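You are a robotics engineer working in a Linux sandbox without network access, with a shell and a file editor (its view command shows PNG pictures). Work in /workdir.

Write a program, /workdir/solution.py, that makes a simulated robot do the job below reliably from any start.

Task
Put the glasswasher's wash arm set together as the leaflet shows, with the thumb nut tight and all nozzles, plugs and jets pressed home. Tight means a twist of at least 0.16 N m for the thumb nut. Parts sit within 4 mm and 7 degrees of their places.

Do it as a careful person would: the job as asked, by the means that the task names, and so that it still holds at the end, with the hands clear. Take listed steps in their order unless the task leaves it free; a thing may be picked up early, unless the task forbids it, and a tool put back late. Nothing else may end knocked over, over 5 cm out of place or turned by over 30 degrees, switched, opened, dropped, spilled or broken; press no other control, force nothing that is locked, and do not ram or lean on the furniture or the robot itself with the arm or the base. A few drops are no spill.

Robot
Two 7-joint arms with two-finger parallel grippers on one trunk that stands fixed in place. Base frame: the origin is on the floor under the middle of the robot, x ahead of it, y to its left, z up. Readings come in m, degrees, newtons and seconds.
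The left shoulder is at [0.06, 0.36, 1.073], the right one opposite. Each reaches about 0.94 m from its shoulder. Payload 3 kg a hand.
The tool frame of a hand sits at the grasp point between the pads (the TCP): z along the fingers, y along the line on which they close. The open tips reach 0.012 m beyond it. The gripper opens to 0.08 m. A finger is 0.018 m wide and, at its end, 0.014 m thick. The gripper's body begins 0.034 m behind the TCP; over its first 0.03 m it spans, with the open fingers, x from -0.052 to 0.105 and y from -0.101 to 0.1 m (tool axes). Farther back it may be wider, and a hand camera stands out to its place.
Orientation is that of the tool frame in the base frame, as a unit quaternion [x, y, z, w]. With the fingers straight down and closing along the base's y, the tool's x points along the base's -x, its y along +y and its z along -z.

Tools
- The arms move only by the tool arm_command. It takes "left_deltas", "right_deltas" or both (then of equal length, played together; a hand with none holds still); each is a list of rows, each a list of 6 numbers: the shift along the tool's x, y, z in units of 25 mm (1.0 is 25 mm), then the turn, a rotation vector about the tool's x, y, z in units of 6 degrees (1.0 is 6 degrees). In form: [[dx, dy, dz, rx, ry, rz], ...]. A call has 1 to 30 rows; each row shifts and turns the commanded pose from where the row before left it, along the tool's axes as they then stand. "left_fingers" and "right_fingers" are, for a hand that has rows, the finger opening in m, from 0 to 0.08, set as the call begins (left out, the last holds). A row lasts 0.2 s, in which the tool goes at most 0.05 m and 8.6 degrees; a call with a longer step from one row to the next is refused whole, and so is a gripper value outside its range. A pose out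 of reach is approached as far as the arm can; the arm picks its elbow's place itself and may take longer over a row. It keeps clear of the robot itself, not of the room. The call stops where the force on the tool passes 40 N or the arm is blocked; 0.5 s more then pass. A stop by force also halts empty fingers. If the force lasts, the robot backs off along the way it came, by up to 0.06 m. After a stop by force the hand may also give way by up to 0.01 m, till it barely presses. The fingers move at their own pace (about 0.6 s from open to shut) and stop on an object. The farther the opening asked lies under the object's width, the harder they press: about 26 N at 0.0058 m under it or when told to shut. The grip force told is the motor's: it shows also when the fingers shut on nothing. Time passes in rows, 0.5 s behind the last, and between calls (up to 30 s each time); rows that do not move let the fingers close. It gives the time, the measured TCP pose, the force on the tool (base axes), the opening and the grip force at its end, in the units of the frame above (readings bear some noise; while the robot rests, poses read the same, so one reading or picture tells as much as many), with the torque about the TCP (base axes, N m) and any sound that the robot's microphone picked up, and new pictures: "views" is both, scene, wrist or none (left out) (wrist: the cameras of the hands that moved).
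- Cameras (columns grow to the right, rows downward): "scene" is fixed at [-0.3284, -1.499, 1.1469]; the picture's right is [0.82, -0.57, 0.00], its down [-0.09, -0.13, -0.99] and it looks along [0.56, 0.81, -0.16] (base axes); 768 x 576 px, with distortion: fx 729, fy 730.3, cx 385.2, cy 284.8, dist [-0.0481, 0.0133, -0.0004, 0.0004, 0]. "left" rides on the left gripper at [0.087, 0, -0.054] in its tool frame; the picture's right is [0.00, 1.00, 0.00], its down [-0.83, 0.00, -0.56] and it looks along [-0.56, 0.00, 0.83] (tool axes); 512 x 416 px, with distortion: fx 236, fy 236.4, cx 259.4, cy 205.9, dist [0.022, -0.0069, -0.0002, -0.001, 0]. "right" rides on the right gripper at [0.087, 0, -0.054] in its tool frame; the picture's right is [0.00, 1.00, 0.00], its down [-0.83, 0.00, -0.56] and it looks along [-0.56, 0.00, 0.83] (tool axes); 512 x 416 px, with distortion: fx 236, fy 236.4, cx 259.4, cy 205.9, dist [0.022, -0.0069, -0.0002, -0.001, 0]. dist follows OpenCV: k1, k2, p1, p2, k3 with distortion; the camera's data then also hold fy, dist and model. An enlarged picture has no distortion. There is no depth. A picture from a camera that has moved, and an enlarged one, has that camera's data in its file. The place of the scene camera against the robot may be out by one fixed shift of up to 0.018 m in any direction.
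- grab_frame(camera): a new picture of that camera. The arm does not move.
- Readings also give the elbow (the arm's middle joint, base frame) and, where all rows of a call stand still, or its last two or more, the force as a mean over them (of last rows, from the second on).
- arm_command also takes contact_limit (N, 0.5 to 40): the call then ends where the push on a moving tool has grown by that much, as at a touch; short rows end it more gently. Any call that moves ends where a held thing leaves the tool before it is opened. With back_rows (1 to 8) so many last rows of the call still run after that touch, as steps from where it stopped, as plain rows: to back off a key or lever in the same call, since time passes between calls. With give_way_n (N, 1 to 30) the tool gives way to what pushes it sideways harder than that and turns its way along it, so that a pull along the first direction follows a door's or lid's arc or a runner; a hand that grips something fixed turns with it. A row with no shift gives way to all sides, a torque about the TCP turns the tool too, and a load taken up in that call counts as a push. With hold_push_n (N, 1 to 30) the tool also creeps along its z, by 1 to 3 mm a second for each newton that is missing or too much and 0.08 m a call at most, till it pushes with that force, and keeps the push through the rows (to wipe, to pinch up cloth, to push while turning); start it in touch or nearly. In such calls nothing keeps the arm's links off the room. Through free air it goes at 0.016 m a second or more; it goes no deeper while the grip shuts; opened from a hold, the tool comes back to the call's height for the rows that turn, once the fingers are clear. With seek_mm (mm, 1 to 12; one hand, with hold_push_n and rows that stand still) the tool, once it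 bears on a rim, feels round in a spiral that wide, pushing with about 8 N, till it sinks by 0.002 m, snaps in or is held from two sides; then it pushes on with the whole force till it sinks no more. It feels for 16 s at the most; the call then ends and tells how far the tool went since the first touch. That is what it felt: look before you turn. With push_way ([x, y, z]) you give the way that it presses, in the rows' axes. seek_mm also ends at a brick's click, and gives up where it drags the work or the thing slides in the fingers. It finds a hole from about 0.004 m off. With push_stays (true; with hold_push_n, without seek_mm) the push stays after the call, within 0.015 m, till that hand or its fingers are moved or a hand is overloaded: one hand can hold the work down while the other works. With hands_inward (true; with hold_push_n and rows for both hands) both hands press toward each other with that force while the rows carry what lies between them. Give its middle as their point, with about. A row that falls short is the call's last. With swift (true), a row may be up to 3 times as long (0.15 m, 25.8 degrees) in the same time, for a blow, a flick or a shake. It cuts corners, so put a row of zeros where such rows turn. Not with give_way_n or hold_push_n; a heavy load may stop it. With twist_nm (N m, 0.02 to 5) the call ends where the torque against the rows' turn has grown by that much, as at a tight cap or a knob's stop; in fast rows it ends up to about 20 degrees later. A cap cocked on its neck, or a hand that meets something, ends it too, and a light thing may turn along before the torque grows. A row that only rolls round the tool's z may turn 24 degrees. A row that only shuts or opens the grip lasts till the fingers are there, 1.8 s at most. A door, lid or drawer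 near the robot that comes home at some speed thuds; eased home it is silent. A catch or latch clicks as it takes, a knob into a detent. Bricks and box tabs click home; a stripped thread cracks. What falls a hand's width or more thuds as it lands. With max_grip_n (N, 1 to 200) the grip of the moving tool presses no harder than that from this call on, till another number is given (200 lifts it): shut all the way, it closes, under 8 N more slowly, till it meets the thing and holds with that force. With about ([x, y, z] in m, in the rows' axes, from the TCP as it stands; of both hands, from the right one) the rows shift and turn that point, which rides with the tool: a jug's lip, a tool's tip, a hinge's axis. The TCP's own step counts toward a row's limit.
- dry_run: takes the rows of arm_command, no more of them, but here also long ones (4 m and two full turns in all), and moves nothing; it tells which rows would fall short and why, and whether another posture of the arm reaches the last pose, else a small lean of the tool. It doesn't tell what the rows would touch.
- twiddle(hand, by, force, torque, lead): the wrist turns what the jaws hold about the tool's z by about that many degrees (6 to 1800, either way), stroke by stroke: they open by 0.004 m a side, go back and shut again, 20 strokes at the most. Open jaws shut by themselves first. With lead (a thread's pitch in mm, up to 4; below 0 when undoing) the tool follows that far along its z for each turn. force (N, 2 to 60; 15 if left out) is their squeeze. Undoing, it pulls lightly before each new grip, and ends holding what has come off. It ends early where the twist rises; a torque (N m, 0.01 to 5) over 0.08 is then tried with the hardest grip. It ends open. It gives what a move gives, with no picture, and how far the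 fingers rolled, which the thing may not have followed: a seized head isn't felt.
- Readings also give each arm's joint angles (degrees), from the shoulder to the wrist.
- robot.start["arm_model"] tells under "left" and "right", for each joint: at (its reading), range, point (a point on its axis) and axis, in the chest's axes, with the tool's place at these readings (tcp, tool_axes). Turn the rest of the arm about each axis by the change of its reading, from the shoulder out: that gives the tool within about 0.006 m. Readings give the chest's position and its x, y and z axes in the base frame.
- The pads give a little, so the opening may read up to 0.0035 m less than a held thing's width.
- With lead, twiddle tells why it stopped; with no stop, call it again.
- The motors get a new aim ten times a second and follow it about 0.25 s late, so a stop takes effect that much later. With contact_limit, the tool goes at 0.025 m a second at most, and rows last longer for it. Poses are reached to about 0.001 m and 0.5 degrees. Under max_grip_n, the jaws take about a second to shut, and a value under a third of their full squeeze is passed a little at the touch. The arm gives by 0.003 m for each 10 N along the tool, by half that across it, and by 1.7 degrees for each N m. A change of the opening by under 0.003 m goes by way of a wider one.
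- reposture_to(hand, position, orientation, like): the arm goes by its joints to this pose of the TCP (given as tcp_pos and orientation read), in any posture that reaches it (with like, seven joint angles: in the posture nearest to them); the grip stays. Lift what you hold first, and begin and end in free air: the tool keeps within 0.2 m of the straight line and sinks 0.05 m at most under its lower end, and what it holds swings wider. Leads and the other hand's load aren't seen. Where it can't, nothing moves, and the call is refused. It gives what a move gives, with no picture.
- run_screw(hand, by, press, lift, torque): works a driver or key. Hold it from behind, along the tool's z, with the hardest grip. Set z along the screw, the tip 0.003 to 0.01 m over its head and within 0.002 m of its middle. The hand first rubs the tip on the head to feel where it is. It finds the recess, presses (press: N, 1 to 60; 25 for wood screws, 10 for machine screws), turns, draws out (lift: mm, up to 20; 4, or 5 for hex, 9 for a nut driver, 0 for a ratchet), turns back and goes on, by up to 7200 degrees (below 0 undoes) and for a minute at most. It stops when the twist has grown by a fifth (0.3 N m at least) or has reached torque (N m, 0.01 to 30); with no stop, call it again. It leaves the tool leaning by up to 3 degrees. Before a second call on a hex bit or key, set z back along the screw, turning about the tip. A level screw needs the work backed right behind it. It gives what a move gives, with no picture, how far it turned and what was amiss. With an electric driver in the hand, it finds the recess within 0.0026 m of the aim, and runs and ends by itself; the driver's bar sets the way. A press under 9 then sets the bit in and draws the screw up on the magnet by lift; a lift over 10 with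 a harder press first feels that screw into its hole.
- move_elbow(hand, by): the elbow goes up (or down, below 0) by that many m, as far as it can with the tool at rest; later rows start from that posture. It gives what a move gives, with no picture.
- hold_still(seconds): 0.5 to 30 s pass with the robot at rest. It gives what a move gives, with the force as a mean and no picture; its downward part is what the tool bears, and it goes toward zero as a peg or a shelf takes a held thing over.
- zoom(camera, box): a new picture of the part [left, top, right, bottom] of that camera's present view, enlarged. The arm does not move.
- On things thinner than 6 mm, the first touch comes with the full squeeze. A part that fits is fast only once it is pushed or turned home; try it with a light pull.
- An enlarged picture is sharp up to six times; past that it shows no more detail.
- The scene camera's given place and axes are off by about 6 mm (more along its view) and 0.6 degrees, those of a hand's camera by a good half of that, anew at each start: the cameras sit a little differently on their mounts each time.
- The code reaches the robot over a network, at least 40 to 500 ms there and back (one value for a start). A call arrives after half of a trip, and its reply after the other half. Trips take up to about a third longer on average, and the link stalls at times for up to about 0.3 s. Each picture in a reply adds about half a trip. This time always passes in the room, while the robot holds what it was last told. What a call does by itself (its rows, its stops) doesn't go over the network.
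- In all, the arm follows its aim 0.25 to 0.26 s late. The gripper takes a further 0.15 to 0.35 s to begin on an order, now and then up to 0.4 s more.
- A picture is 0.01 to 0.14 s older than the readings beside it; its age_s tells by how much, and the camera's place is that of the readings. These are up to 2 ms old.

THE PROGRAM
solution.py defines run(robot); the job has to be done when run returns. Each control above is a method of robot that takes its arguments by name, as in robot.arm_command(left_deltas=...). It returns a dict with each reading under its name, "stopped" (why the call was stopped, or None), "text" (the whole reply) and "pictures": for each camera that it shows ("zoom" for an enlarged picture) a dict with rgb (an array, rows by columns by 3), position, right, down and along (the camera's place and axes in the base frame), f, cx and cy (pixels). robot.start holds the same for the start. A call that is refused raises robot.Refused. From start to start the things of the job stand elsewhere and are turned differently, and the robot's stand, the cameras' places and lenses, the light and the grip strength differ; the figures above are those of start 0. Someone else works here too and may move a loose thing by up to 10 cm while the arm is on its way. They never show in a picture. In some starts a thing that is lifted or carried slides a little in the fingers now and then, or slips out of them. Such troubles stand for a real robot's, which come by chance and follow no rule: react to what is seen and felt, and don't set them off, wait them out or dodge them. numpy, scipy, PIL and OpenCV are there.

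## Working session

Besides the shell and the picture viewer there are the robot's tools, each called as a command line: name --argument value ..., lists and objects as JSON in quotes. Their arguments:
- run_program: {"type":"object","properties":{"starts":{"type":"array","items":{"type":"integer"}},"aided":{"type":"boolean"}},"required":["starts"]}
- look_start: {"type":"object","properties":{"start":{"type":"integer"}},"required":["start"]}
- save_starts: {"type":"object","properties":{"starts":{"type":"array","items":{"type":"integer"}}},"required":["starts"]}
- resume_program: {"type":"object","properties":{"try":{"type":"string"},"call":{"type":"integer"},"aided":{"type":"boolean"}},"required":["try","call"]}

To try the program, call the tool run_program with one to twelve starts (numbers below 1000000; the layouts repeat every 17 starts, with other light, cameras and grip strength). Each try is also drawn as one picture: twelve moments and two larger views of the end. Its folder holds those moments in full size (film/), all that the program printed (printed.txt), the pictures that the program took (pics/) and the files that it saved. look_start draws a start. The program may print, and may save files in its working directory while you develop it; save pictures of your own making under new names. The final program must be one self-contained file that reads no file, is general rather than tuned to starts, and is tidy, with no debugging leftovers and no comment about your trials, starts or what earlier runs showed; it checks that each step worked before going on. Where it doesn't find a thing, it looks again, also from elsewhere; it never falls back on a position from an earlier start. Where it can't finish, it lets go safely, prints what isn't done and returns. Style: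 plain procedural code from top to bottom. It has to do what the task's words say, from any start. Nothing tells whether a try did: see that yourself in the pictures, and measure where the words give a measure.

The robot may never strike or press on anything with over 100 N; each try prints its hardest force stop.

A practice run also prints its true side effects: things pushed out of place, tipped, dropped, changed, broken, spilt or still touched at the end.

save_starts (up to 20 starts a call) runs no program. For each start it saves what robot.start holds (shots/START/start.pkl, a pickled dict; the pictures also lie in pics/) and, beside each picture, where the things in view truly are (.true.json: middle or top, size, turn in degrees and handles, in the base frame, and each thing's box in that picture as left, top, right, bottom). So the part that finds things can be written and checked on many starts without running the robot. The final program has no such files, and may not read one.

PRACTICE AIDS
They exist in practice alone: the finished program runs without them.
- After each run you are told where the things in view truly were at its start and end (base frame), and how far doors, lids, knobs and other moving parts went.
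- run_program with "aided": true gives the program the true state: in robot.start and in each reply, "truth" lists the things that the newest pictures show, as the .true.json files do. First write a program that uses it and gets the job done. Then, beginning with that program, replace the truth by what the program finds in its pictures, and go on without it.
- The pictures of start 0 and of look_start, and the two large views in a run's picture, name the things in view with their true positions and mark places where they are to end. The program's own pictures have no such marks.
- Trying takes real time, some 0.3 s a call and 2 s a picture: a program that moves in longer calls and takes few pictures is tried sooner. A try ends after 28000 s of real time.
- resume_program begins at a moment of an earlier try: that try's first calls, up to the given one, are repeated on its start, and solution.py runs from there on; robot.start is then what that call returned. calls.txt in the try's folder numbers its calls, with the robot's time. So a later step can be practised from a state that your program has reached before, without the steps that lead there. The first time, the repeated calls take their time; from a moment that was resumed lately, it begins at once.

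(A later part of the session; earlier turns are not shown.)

View /workdir/runs/002_start0/pics/001_zoom.png

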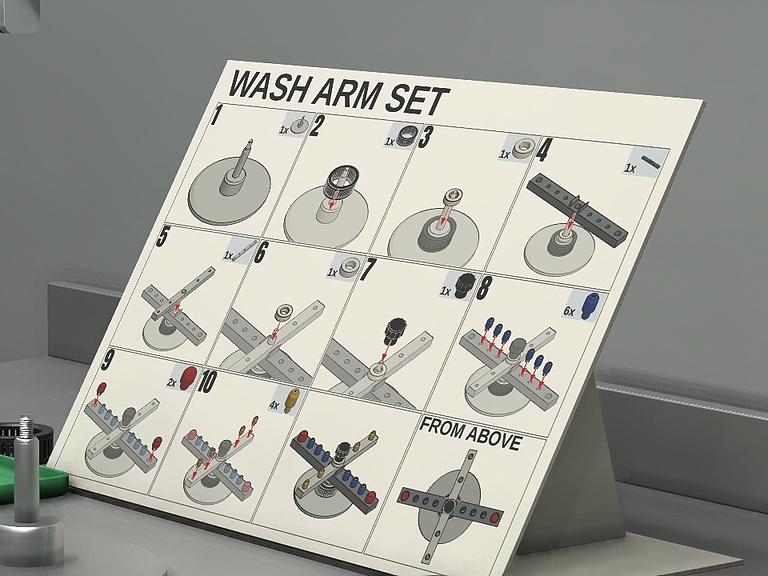

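View /workdir/runs/002_start0/pics/004_zoom.png

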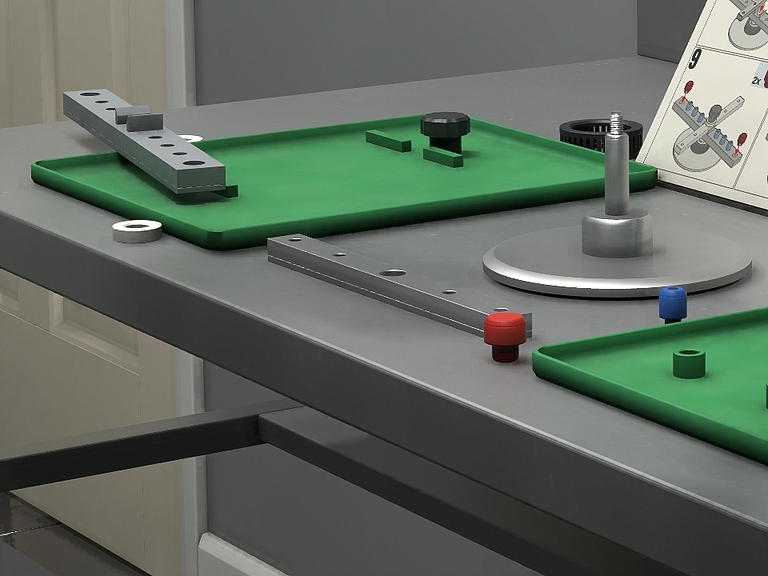

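View /workdir/runs/002_start0/pics/005_zoom.png

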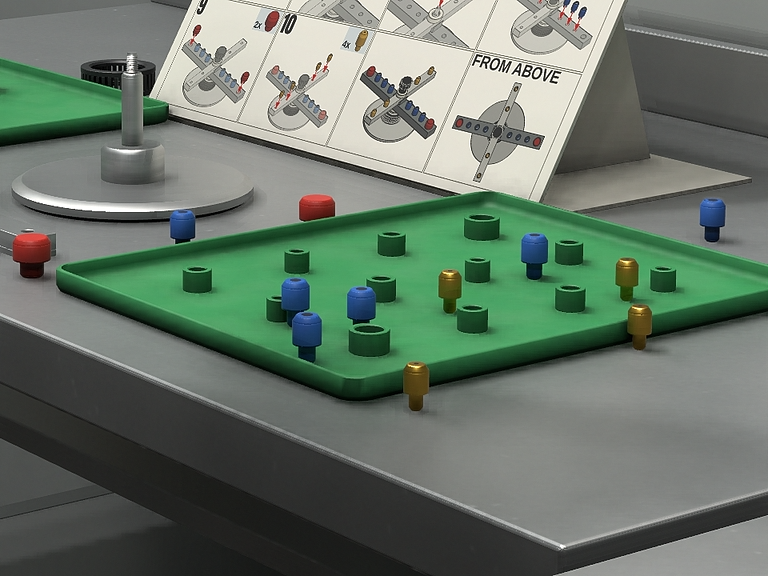

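View /workdir/runs/002_start0/pics/006_zoom.png

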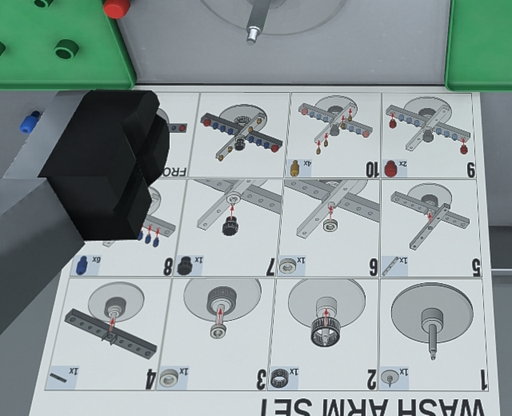

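View /workdir/runs/002_start0/film.png

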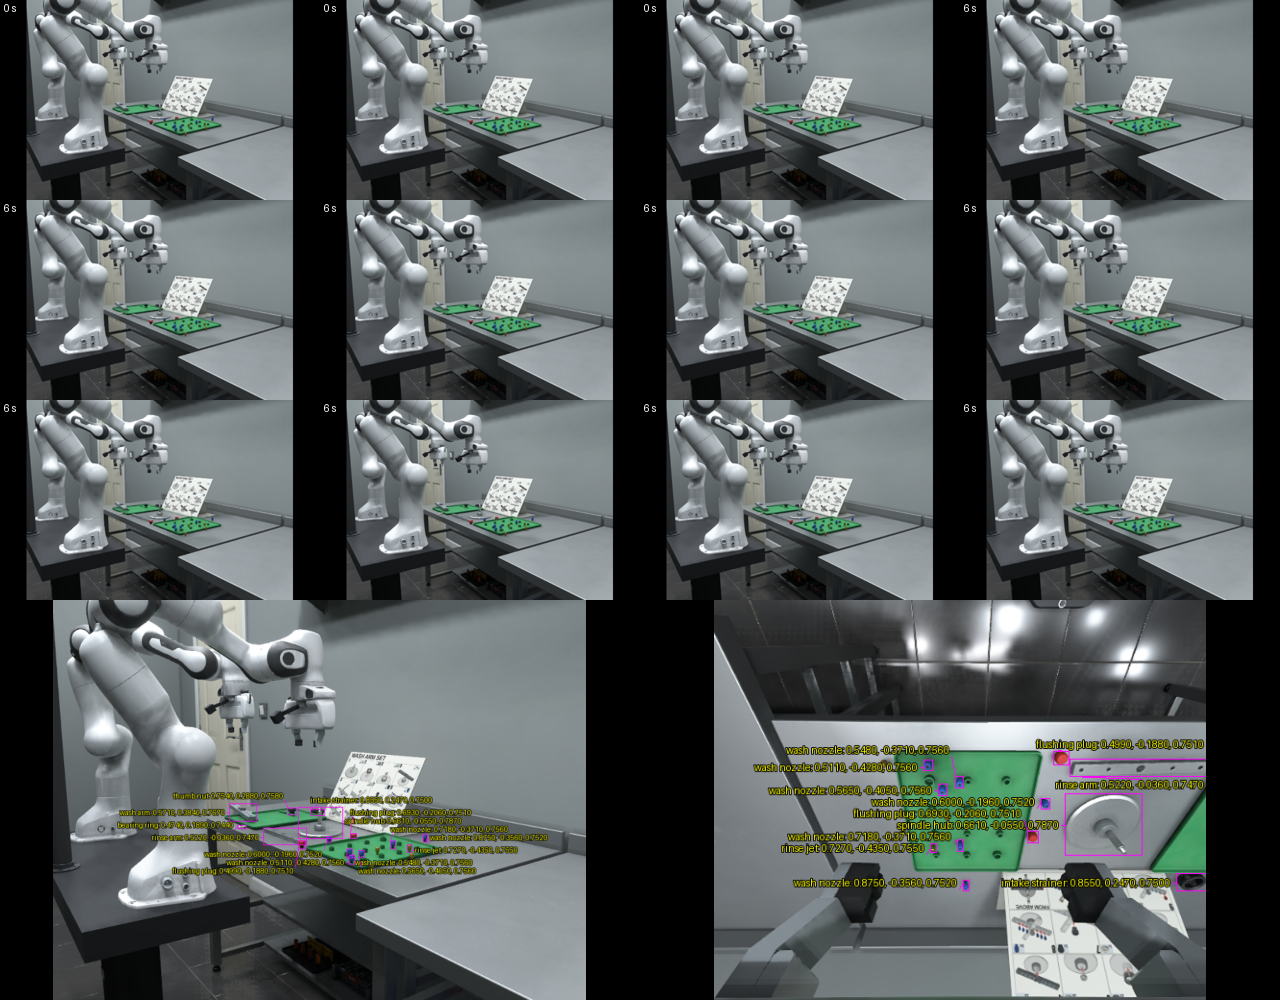

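```bash
cd /workdir; cat > mosaic.py <<'EOF'
import pickle, numpy as np, cv2, json
from PIL import Image
for g in range(0,17,3):
    rows=[]
    for s in range(g,min(g+3,17)):
        st=pickle.load(open(f'shots/{s}/start.pkl','rb'))
        p=st['pictures']
        sc=cv2.resize(p['scene']['rgb'],(555,416),interpolation=cv2.INTER_AREA)
        rows.append(np.hstack([sc,p['left']['rgb'][::-1,::-1],p['right']['rgb'][::-1,::-1]]))
    Image.fromarray(np.vstack(rows)).save(f'pics/mos{g}.png')
for s in range(17):
    st=pickle.load(open(f'shots/{s}/start.pkl','rb'))
    print(s, st['left_tcp_pos'], st['left_orientation'], st['right_tcp_pos'], st['right_orientation'], st['chest position'], st['pictures']['scene']['position'], {k:v for k,v in st['pictures']['left'].items() if k in('f','cx','cy','dist','fy')})
    th={}
    for c in ['scene','left','right']:
        for t in json.load(open(f'shots/{s}/pics/000_{c}.true.json'))['things']:
            th[(t['name'],tuple(t['centre']))]=t
    print('   ',len(th), '; '.join(f"{t['name'].split()[-1] if 'arm' not in t['name'] else t['name']} {t['centre']} {t['yaw'] if 'arm' in t['name'] else ''} {'T%d'%t['tilt'] if t['tilt'] else ''}" for t in th.values()))
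print(st['pictures']['left'].keys())
EOF
python3 mosaic.py
```

```text
0 [0.406, 0.0613, 1.1095] [0.0, 1.0, 0.0, 0.0] [0.4125, -0.3606, 1.0812] [0.0, 1.0, 0.0, 0.0] [-0.0, 0.0001, 1.0729] [-0.3284 -1.499   1.1469] {'f': 236.0, 'cx': 259.4, 'cy': 205.9, 'fy': 236.4, 'dist': array([ 0.022 , -0.0069, -0.0002, -0.001 ,  0.    ])}
    16 hub [0.661, -0.055, 0.787]  ; strainer [0.855, 0.247, 0.75]  ; ring [0.626, 0.432, 0.744]  ; ring [0.474, 0.189, 0.744]  ; wash arm [0.571, 0.384, 0.767] -100.0 T1; rinse arm [0.522, -0.036, 0.747] -89.0 ; nut [0.754, 0.288, 0.758]  ; nozzle [0.6, -0.196, 0.752]  ; nozzle [0.548, -0.371, 0.756]  ; nozzle [0.565, -0.405, 0.756]  ; nozzle [0.875, -0.356, 0.752]  ; nozzle [0.511, -0.428, 0.756]  ; nozzle [0.718, -0.371, 0.756]  ; plug [0.693, -0.206, 0.751]  ; plug [0.499, -0.188, 0.751]  ; jet [0.727, -0.435, 0.755]  
1 [0.4768, 0.2762, 1.1114] [0.0, 1.0, 0.0, 0.0] [0.635, -0.154, 1.1077] [0.0, 1.0, 0.0, 0.0] [0.0, -0.0, 1.073] [-0.2578  2.2236  1.22  ] {'f': 236.0, 'cx': 259.4, 'cy': 205.9, 'fy': 236.4, 'dist': array([ 0.022 , -0.0069, -0.0002, -0.001 ,  0.    ])}
    16 hub [0.571, 0.126, 0.787]  ; strainer [0.422, 0.349, 0.754]  ; ring [0.426, 0.206, 0.744]  ; ring [0.364, 0.24, 0.744]  ; wash arm [0.555, 0.49, 0.765] 0.0 ; rinse arm [0.555, 0.417, 0.759] 0.0 ; nut [0.575, 0.284, 0.758]  ; nozzle [0.564, -0.301, 0.756]  ; nozzle [0.582, -0.226, 0.756]  ; nozzle [0.504, -0.234, 0.756]  ; nozzle [0.589, -0.017, 0.752]  ; nozzle [0.513, -0.169, 0.756]  ; nozzle [0.664, -0.312, 0.756]  ; plug [0.774, -0.165, 0.751]  T180; plug [0.615, -0.318, 0.755]  ; jet [0.366, 0.187, 0.751]  
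2 [0.5692, 0.3449, 1.0177] [0.0, 1.0, 0.0, 0.0] [0.623, -0.1707, 1.043] [0.0, 1.0, 0.0, 0.0] [-0.0001, -0.0002, 1.0731] [-0.2824 -1.1671  1.6855] {'f': 236.0, 'cx': 259.4, 'cy': 205.9, 'fy': 236.4, 'dist': array([ 0.022 , -0.0069, -0.0002, -0.001 ,  0.    ])}
    16 hub [0.548, 0.037, 0.787]  ; strainer [0.674, 0.219, 0.754]  ; ring [0.749, 0.004, 0.744]  ; ring [0.464, 0.232, 0.744]  ; wash arm [0.628, 0.485, 0.753] 177.0 ; rinse arm [0.568, 0.332, 0.758] -173.0 T7; nut [0.702, 0.133, 0.754]  ; nozzle [0.622, -0.41, 0.756]  ; nozzle [0.699, 0.066, 0.752]  ; nozzle [0.556, -0.197, 0.756]  ; nozzle [0.603, -0.368, 0.756]  ; nozzle [0.711, -0.417, 0.756]  ; nozzle [0.727, -0.193, 0.756]  ; plug [0.509, -0.326, 0.755]  ; plug [0.632, -0.219, 0.756]  T8; jet [0.778, -0.189, 0.755]  
3 [0.6247, 0.223, 1.0396] [0.0, 1.0, 0.0, 0.0] [0.5398, -0.2371, 1.0813] [0.0, 1.0, 0.0, 0.0] [0.0001, -0.0001, 1.0729] [-0.439   2.4212  1.5838] {'f': 236.0, 'cx': 259.4, 'cy': 205.9, 'fy': 236.4, 'dist': array([ 0.022 , -0.0069, -0.0002, -0.001 ,  0.    ])}
    16 hub [0.593, 0.063, 0.787]  ; strainer [0.705, 0.285, 0.754]  ; ring [0.582, 0.322, 0.748]  ; ring [0.457, 0.098, 0.744]  ; wash arm [0.517, 0.376, 0.767] -123.0 ; rinse arm [0.536, 0.2, 0.752] -4.0 T40; nut [0.444, -0.077, 0.754]  ; nozzle [0.75, -0.431, 0.752]  ; nozzle [0.678, -0.296, 0.756]  ; nozzle [0.459, -0.362, 0.756]  ; nozzle [0.539, -0.229, 0.756]  ; nozzle [0.616, -0.143, 0.756]  ; nozzle [0.512, -0.142, 0.756]  ; plug [0.471, -0.235, 0.755]  ; plug [0.466, -0.173, 0.755]  ; jet [0.417, -0.411, 0.751]  
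4 [0.5596, -0.0108, 1.119] [0.0, 1.0, 0.0, 0.0] [0.5136, -0.4354, 1.0986] [0.0, 1.0, 0.0, 0.0] [0.0001, 0.0, 1.073] [-0.046  -1.4742  1.4413] {'f': 236.0, 'cx': 259.4, 'cy': 205.9, 'fy': 236.4, 'dist': array([ 0.022 , -0.0069, -0.0002, -0.001 ,  0.    ])}
    16 hub [0.608, -0.043, 0.787]  ; strainer [0.467, -0.003, 0.75]  ; ring [0.671, -0.18, 0.744]  ; ring [0.401, -0.019, 0.744]  ; wash arm [0.648, 0.328, 0.767] 174.0 ; rinse arm [0.519, 0.247, 0.756] -177.0 T32; nut [0.5, 0.111, 0.758]  ; nozzle [0.416, -0.192, 0.752]  ; nozzle [0.371, -0.53, 0.752]  ; nozzle [0.832, -0.336, 0.752]  ; nozzle [0.429, -0.152, 0.752]  ; nozzle [0.533, -0.431, 0.756]  ; nozzle [0.574, -0.584, 0.752]  ; plug [0.612, -0.258, 0.751]  ; plug [0.584, -0.51, 0.755]  ; jet [0.378, -0.067, 0.751]  
5 [0.6681, 0.1678, 1.0177] [0.0, 1.0, 0.0, 0.0] [0.4714, -0.2198, 1.0357] [0.0, 1.0, 0.0, 0.0] [-0.0001, -0.0, 1.0729] [-0.0381 -1.2304  1.7626] {'f': 236.0, 'cx': 259.4, 'cy': 205.9, 'fy': 236.4, 'dist': array([ 0.022 , -0.0069, -0.0002, -0.001 ,  0.    ])}
    16 hub [0.555, -0.066, 0.787]  ; strainer [0.637, 0.089, 0.75]  ; ring [0.431, 0.248, 0.748]  ; ring [0.5, 0.242, 0.748]  ; wash arm [0.6, 0.427, 0.763] -159.0 T8; rinse arm [0.685, 0.24, 0.76] -12.0 T1; nut [0.4, -0.013, 0.754]  ; nozzle [0.363, -0.529, 0.752]  ; nozzle [0.607, -0.2, 0.752]  ; nozzle [0.454, -0.311, 0.756]  ; nozzle [0.482, -0.514, 0.752]  ; nozzle [0.682, -0.012, 0.752]  ; nozzle [0.389, -0.19, 0.747]  T90; plug [0.492, -0.398, 0.755]  ; plug [0.349, -0.215, 0.751]  ; jet [0.7, -0.18, 0.751]  T180
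6 [0.5466, 0.2854, 1.1093] [0.0, 1.0, 0.0, 0.0] [0.5258, -0.1864, 1.0549] [0.0, 1.0, 0.0, 0.0] [0.0001, -0.0003, 1.0731] [ 0.0545 -1.1326  1.6069] {'f': 236.0, 'cx': 259.4, 'cy': 205.9, 'fy': 236.4, 'dist': array([ 0.022 , -0.0069, -0.0002, -0.001 ,  0.    ])}
    16 hub [0.564, 0.064, 0.787]  ; strainer [0.603, 0.543, 0.75]  ; ring [0.41, 0.137, 0.744]  ; ring [0.671, 0.315, 0.748]  ; wash arm [0.474, 0.33, 0.765] 73.0 T9; rinse arm [0.69, 0.358, 0.76] 15.0 T1; nut [0.597, 0.235, 0.758]  ; nozzle [0.652, -0.222, 0.756]  ; nozzle [0.393, 0.054, 0.752]  ; nozzle [0.659, -0.156, 0.756]  ; nozzle [0.494, -0.151, 0.756]  ; nozzle [0.569, -0.344, 0.756]  ; nozzle [0.357, -0.244, 0.752]  ; plug [0.424, -0.294, 0.755]  ; plug [0.375, -0.15, 0.751]  ; jet [0.517, -0.083, 0.751]  
7 [0.5873, 0.3804, 1.0781] [0.0, 1.0, 0.0, 0.0] [0.4806, -0.0657, 1.0154] [0.0, 1.0, 0.0, 0.0] [-0.0001, 0.0002, 1.0729] [-0.2977 -1.6981  1.2105] {'f': 236.0, 'cx': 259.4, 'cy': 205.9, 'fy': 236.4, 'dist': array([ 0.022 , -0.0069, -0.0002, -0.001 ,  0.    ])}
    16 hub [0.458, 0.098, 0.787]  ; strainer [0.57, 0.372, 0.754]  ; ring [0.319, 0.036, 0.744]  ; ring [0.398, 0.232, 0.744]  ; wash arm [0.506, 0.575, 0.764] 43.0 T6; rinse arm [0.425, 0.327, 0.758] -76.0 T3; nut [0.321, 0.253, 0.754]  ; nozzle [0.428, -0.174, 0.756]  ; nozzle [0.263, -0.098, 0.752]  ; nozzle [0.338, -0.164, 0.756]  ; nozzle [0.331, -0.013, 0.752]  ; nozzle [0.532, -0.111, 0.756]  T180; nozzle [0.262, -0.242, 0.752]  ; plug [0.329, -0.084, 0.755]  ; plug [0.327, -0.307, 0.755]  ; jet [0.373, -0.028, 0.751]  
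8 [0.543, 0.228, 1.0114] [0.0, 1.0, 0.0, 0.0] [0.5857, -0.3767, 1.0722] [0.0, 1.0, 0.0, 0.0] [0.0001, 0.0001, 1.073] [-0.5278 -1.4299  1.0662] {'f': 236.0, 'cx': 259.4, 'cy': 205.9, 'fy': 236.4, 'dist': array([ 0.022 , -0.0069, -0.0002, -0.001 ,  0.    ])}
    16 hub [0.641, 0.053, 0.787]  ; strainer [0.716, 0.191, 0.75]  ; ring [0.517, -0.025, 0.744]  ; ring [0.692, 0.333, 0.748]  ; wash arm [0.629, 0.511, 0.763] -170.0 T13; rinse arm [0.627, 0.279, 0.758] 90.0 T3; nut [0.489, 0.174, 0.754]  ; nozzle [0.51, -0.078, 0.752]  ; nozzle [0.503, -0.422, 0.747]  T90; nozzle [0.744, -0.061, 0.752]  ; nozzle [0.456, -0.221, 0.752]  ; nozzle [0.689, -0.291, 0.756]  ; nozzle [0.516, -0.295, 0.756]  ; plug [0.527, -0.133, 0.755]  ; plug [0.784, -0.226, 0.755]  ; jet [0.733, -0.094, 0.746]  T90
9 [0.5907, 0.1522, 1.1149] [0.0, 1.0, 0.0, 0.0] [0.4858, -0.289, 1.0744] [0.0, 1.0, 0.0, 0.0] [-0.0002, -0.0001, 1.073] [-0.476  -1.1437  1.7096] {'f': 236.0, 'cx': 259.4, 'cy': 205.9, 'fy': 236.4, 'dist': array([ 0.022 , -0.0069, -0.0002, -0.001 ,  0.    ])}
    16 hub [0.66, 0.05, 0.787]  ; strainer [0.631, 0.179, 0.75]  ; ring [0.485, 0.119, 0.744]  ; ring [0.541, 0.082, 0.744]  ; wash arm [0.698, 0.512, 0.765] -138.0 T6; rinse arm [0.642, 0.318, 0.755] 21.0 T2; nut [0.725, 0.195, 0.754]  ; nozzle [0.764, -0.048, 0.752]  ; nozzle [0.559, -0.367, 0.756]  ; nozzle [0.502, -0.174, 0.756]  ; nozzle [0.483, -0.037, 0.752]  ; nozzle [0.772, -0.147, 0.756]  ; nozzle [0.535, -0.293, 0.756]  ; plug [0.78, -0.286, 0.755]  ; plug [0.666, -0.063, 0.751]  T180; jet [0.678, -0.428, 0.751]  
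10 [0.5894, 0.227, 1.0125] [0.0, 1.0, 0.0, 0.0] [0.5793, -0.3292, 1.1177] [0.0, 1.0, 0.0, 0.0] [-0.0001, 0.0001, 1.073] [-0.3963  2.0478  1.3486] {'f': 236.0, 'cx': 259.4, 'cy': 205.9, 'fy': 236.4, 'dist': array([ 0.022 , -0.0069, -0.0002, -0.001 ,  0.    ])}
    16 hub [0.453, 0.019, 0.787]  ; strainer [0.604, 0.209, 0.754]  ; ring [0.315, 0.247, 0.744]  ; ring [0.519, 0.247, 0.748]  ; wash arm [0.47, 0.479, 0.761] -167.0 T9; rinse arm [0.505, 0.317, 0.759] 0.0 ; nut [0.372, 0.144, 0.754]  ; nozzle [0.505, -0.284, 0.756]  ; nozzle [0.597, -0.121, 0.752]  ; nozzle [0.477, -0.514, 0.752]  ; nozzle [0.484, -0.231, 0.756]  ; nozzle [0.627, -0.383, 0.756]  ; plug [0.34, -0.137, 0.751]  ; plug [0.555, -0.13, 0.751]  ; jet [0.536, -0.091, 0.751]  ; jet [0.546, -0.348, 0.755]  
11 [0.6084, 0.2169, 1.0495] [0.0, 1.0, 0.0, 0.0] [0.5679, -0.2882, 1.0332] [0.0, 1.0, 0.0, 0.0] [0.0, 0.0, 1.0731] [-0.188  -1.3301  1.2296] {'f': 236.0, 'cx': 259.4, 'cy': 205.9, 'fy': 236.4, 'dist': array([ 0.022 , -0.0069, -0.0002, -0.001 ,  0.    ])}
    16 hub [0.459, 0.065, 0.787]  ; strainer [0.62, 0.258, 0.754]  ; ring [0.328, 0.041, 0.744]  ; ring [0.382, 0.444, 0.748]  ; wash arm [0.558, 0.495, 0.767] -164.0 T14; rinse arm [0.55, 0.406, 0.757] 0.0 T5; nut [0.503, 0.249, 0.758]  ; nozzle [0.652, -0.217, 0.756]  ; nozzle [0.355, -0.246, 0.756]  ; nozzle [0.399, -0.354, 0.756]  ; nozzle [0.6, 0.07, 0.752]  ; nozzle [0.4, -0.061, 0.747]  T90; nozzle [0.559, -0.228, 0.756]  ; plug [0.417, -0.214, 0.755]  ; plug [0.55, -0.371, 0.755]  ; jet [0.601, -0.04, 0.751]  
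12 [0.6035, -0.0035, 1.0613] [-0.001, 1.0, 0.0, 0.0] [0.5023, -0.4527, 1.035] [0.0, 1.0, 0.0, 0.0] [-0.0002, -0.0002, 1.0731] [ 0.0223 -1.4858  1.1929] {'f': 236.0, 'cx': 259.4, 'cy': 205.9, 'fy': 236.4, 'dist': array([ 0.022 , -0.0069, -0.0002, -0.001 ,  0.    ])}
    16 hub [0.499, -0.065, 0.787]  ; strainer [0.622, 0.22, 0.754]  ; ring [0.352, -0.077, 0.744]  ; ring [0.309, 0.147, 0.744]  ; wash arm [0.38, 0.285, 0.764] -71.0 T3; rinse arm [0.469, 0.164, 0.759] 91.0 T4; nut [0.36, 0.053, 0.754]  ; nozzle [0.427, -0.399, 0.756]  ; nozzle [0.475, -0.394, 0.756]  ; nozzle [0.575, -0.205, 0.752]  ; nozzle [0.573, -0.317, 0.756]  ; nozzle [0.659, -0.467, 0.756]  ; nozzle [0.466, -0.548, 0.752]  ; plug [0.376, -0.17, 0.751]  ; plug [0.624, -0.153, 0.751]  ; jet [0.458, -0.244, 0.755]  
13 [0.6151, 0.2234, 1.0882] [0.0, 1.0, 0.0, 0.0] [0.5242, -0.19, 1.0502] [0.0, 1.0, 0.0, 0.0] [-0.0, 0.0001, 1.0729] [-0.0789 -1.3336  1.4353] {'f': 236.0, 'cx': 259.4, 'cy': 205.9, 'fy': 236.4, 'dist': array([ 0.022 , -0.0069, -0.0002, -0.001 ,  0.    ])}
    16 hub [0.606, 0.101, 0.787]  ; strainer [0.453, 0.103, 0.75]  ; ring [0.428, 0.029, 0.744]  ; ring [0.554, 0.247, 0.748]  ; wash arm [0.603, 0.507, 0.764] 13.0 T13; rinse arm [0.363, 0.284, 0.751] 90.0 T90; nut [0.575, 0.315, 0.758]  ; nozzle [0.616, -0.449, 0.752]  ; nozzle [0.534, -0.049, 0.752]  ; nozzle [0.519, -0.012, 0.752]  ; nozzle [0.412, -0.07, 0.752]  ; nozzle [0.555, -0.207, 0.756]  ; nozzle [0.78, -0.229, 0.747]  T90; plug [0.401, -0.313, 0.755]  ; plug [0.676, -0.457, 0.751]  ; jet [0.566, -0.313, 0.755]  
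14 [0.5316, 0.2056, 1.0123] [0.0, 1.0, 0.0, 0.0] [0.5043, -0.3095, 1.0335] [0.0, 1.0, 0.0, 0.0] [0.0001, -0.0, 1.0731] [-0.3011  2.1919  1.0636] {'f': 236.0, 'cx': 259.4, 'cy': 205.9, 'fy': 236.4, 'dist': array([ 0.022 , -0.0069, -0.0002, -0.001 ,  0.    ])}
    16 hub [0.547, 0.024, 0.787]  ; strainer [0.576, 0.309, 0.754]  ; ring [0.498, 0.154, 0.744]  ; ring [0.511, 0.56, 0.744]  ; wash arm [0.526, 0.437, 0.766] 0.0 ; rinse arm [0.327, 0.186, 0.747] -82.0 ; nut [0.399, 0.108, 0.754]  ; nozzle [0.414, 0.028, 0.752]  ; nozzle [0.514, -0.268, 0.756]  ; nozzle [0.638, -0.3, 0.756]  ; nozzle [0.699, -0.208, 0.752]  ; nozzle [0.437, -0.049, 0.752]  ; plug [0.583, -0.378, 0.755]  ; plug [0.455, -0.246, 0.756]  T8; jet [0.57, -0.13, 0.755]  ; jet [0.615, -0.141, 0.755]  
15 [0.5766, 0.1767, 1.0578] [0.0, 1.0, 0.0, 0.0] [0.5273, -0.2063, 1.1202] [0.0, 1.0, 0.0, 0.0] [-0.0002, -0.0001, 1.0729] [ 0.019  -1.2875  1.4816] {'f': 236.0, 'cx': 259.4, 'cy': 205.9, 'fy': 236.4, 'dist': array([ 0.022 , -0.0069, -0.0002, -0.001 ,  0.    ])}
    16 hub [0.414, -0.035, 0.787]  ; strainer [0.658, 0.219, 0.754]  ; ring [0.55, 0.269, 0.748]  ; ring [0.567, -0.035, 0.744]  ; wash arm [0.536, 0.474, 0.764] 131.0 T5; rinse arm [0.555, 0.317, 0.759] 0.0 ; nut [0.58, 0.216, 0.758]  ; nozzle [0.626, -0.191, 0.756]  ; nozzle [0.667, -0.394, 0.756]  ; nozzle [0.781, -0.434, 0.752]  ; nozzle [0.481, -0.311, 0.756]  ; nozzle [0.566, 0.026, 0.752]  ; nozzle [0.55, -0.122, 0.752]  ; plug [0.355, -0.206, 0.751]  ; plug [0.605, -0.112, 0.751]  ; jet [0.562, -0.448, 0.751]  
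16 [0.6394, 0.1324, 1.0308] [-0.001, 1.0, 0.0, 0.0] [0.5097, -0.2928, 1.0432] [0.0, 1.0, 0.0, 0.0] [0.0001, -0.0, 1.0731] [-0.1906  2.1017  1.1698] {'f': 236.0, 'cx': 259.4, 'cy': 205.9, 'fy': 236.4, 'dist': array([ 0.022 , -0.0069, -0.0002, -0.001 ,  0.    ])}
    16 hub [0.643, -0.001, 0.787]  ; strainer [0.767, 0.296, 0.754]  ; ring [0.661, 0.127, 0.744]  ; ring [0.49, 0.095, 0.744]  ; wash arm [0.675, 0.429, 0.767] -8.0 ; rinse arm [0.585, 0.238, 0.757] -11.0 T3; nut [0.507, 0.151, 0.754]  ; nozzle [0.504, -0.075, 0.752]  ; nozzle [0.773, -0.062, 0.752]  ; nozzle [0.736, -0.246, 0.756]  ; nozzle [0.617, -0.122, 0.752]  ; nozzle [0.748, -0.371, 0.756]  ; nozzle [0.476, -0.455, 0.752]  ; plug [0.473, 0.05, 0.751]  ; plug [0.524, -0.026, 0.751]  ; jet [0.804, -0.383, 0.755]  
dict_keys(['position', 'right', 'down', 'along', 'f', 'cx', 'cy', 'fy', 'dist', 'model', 'age_s', 'rgb'])
```

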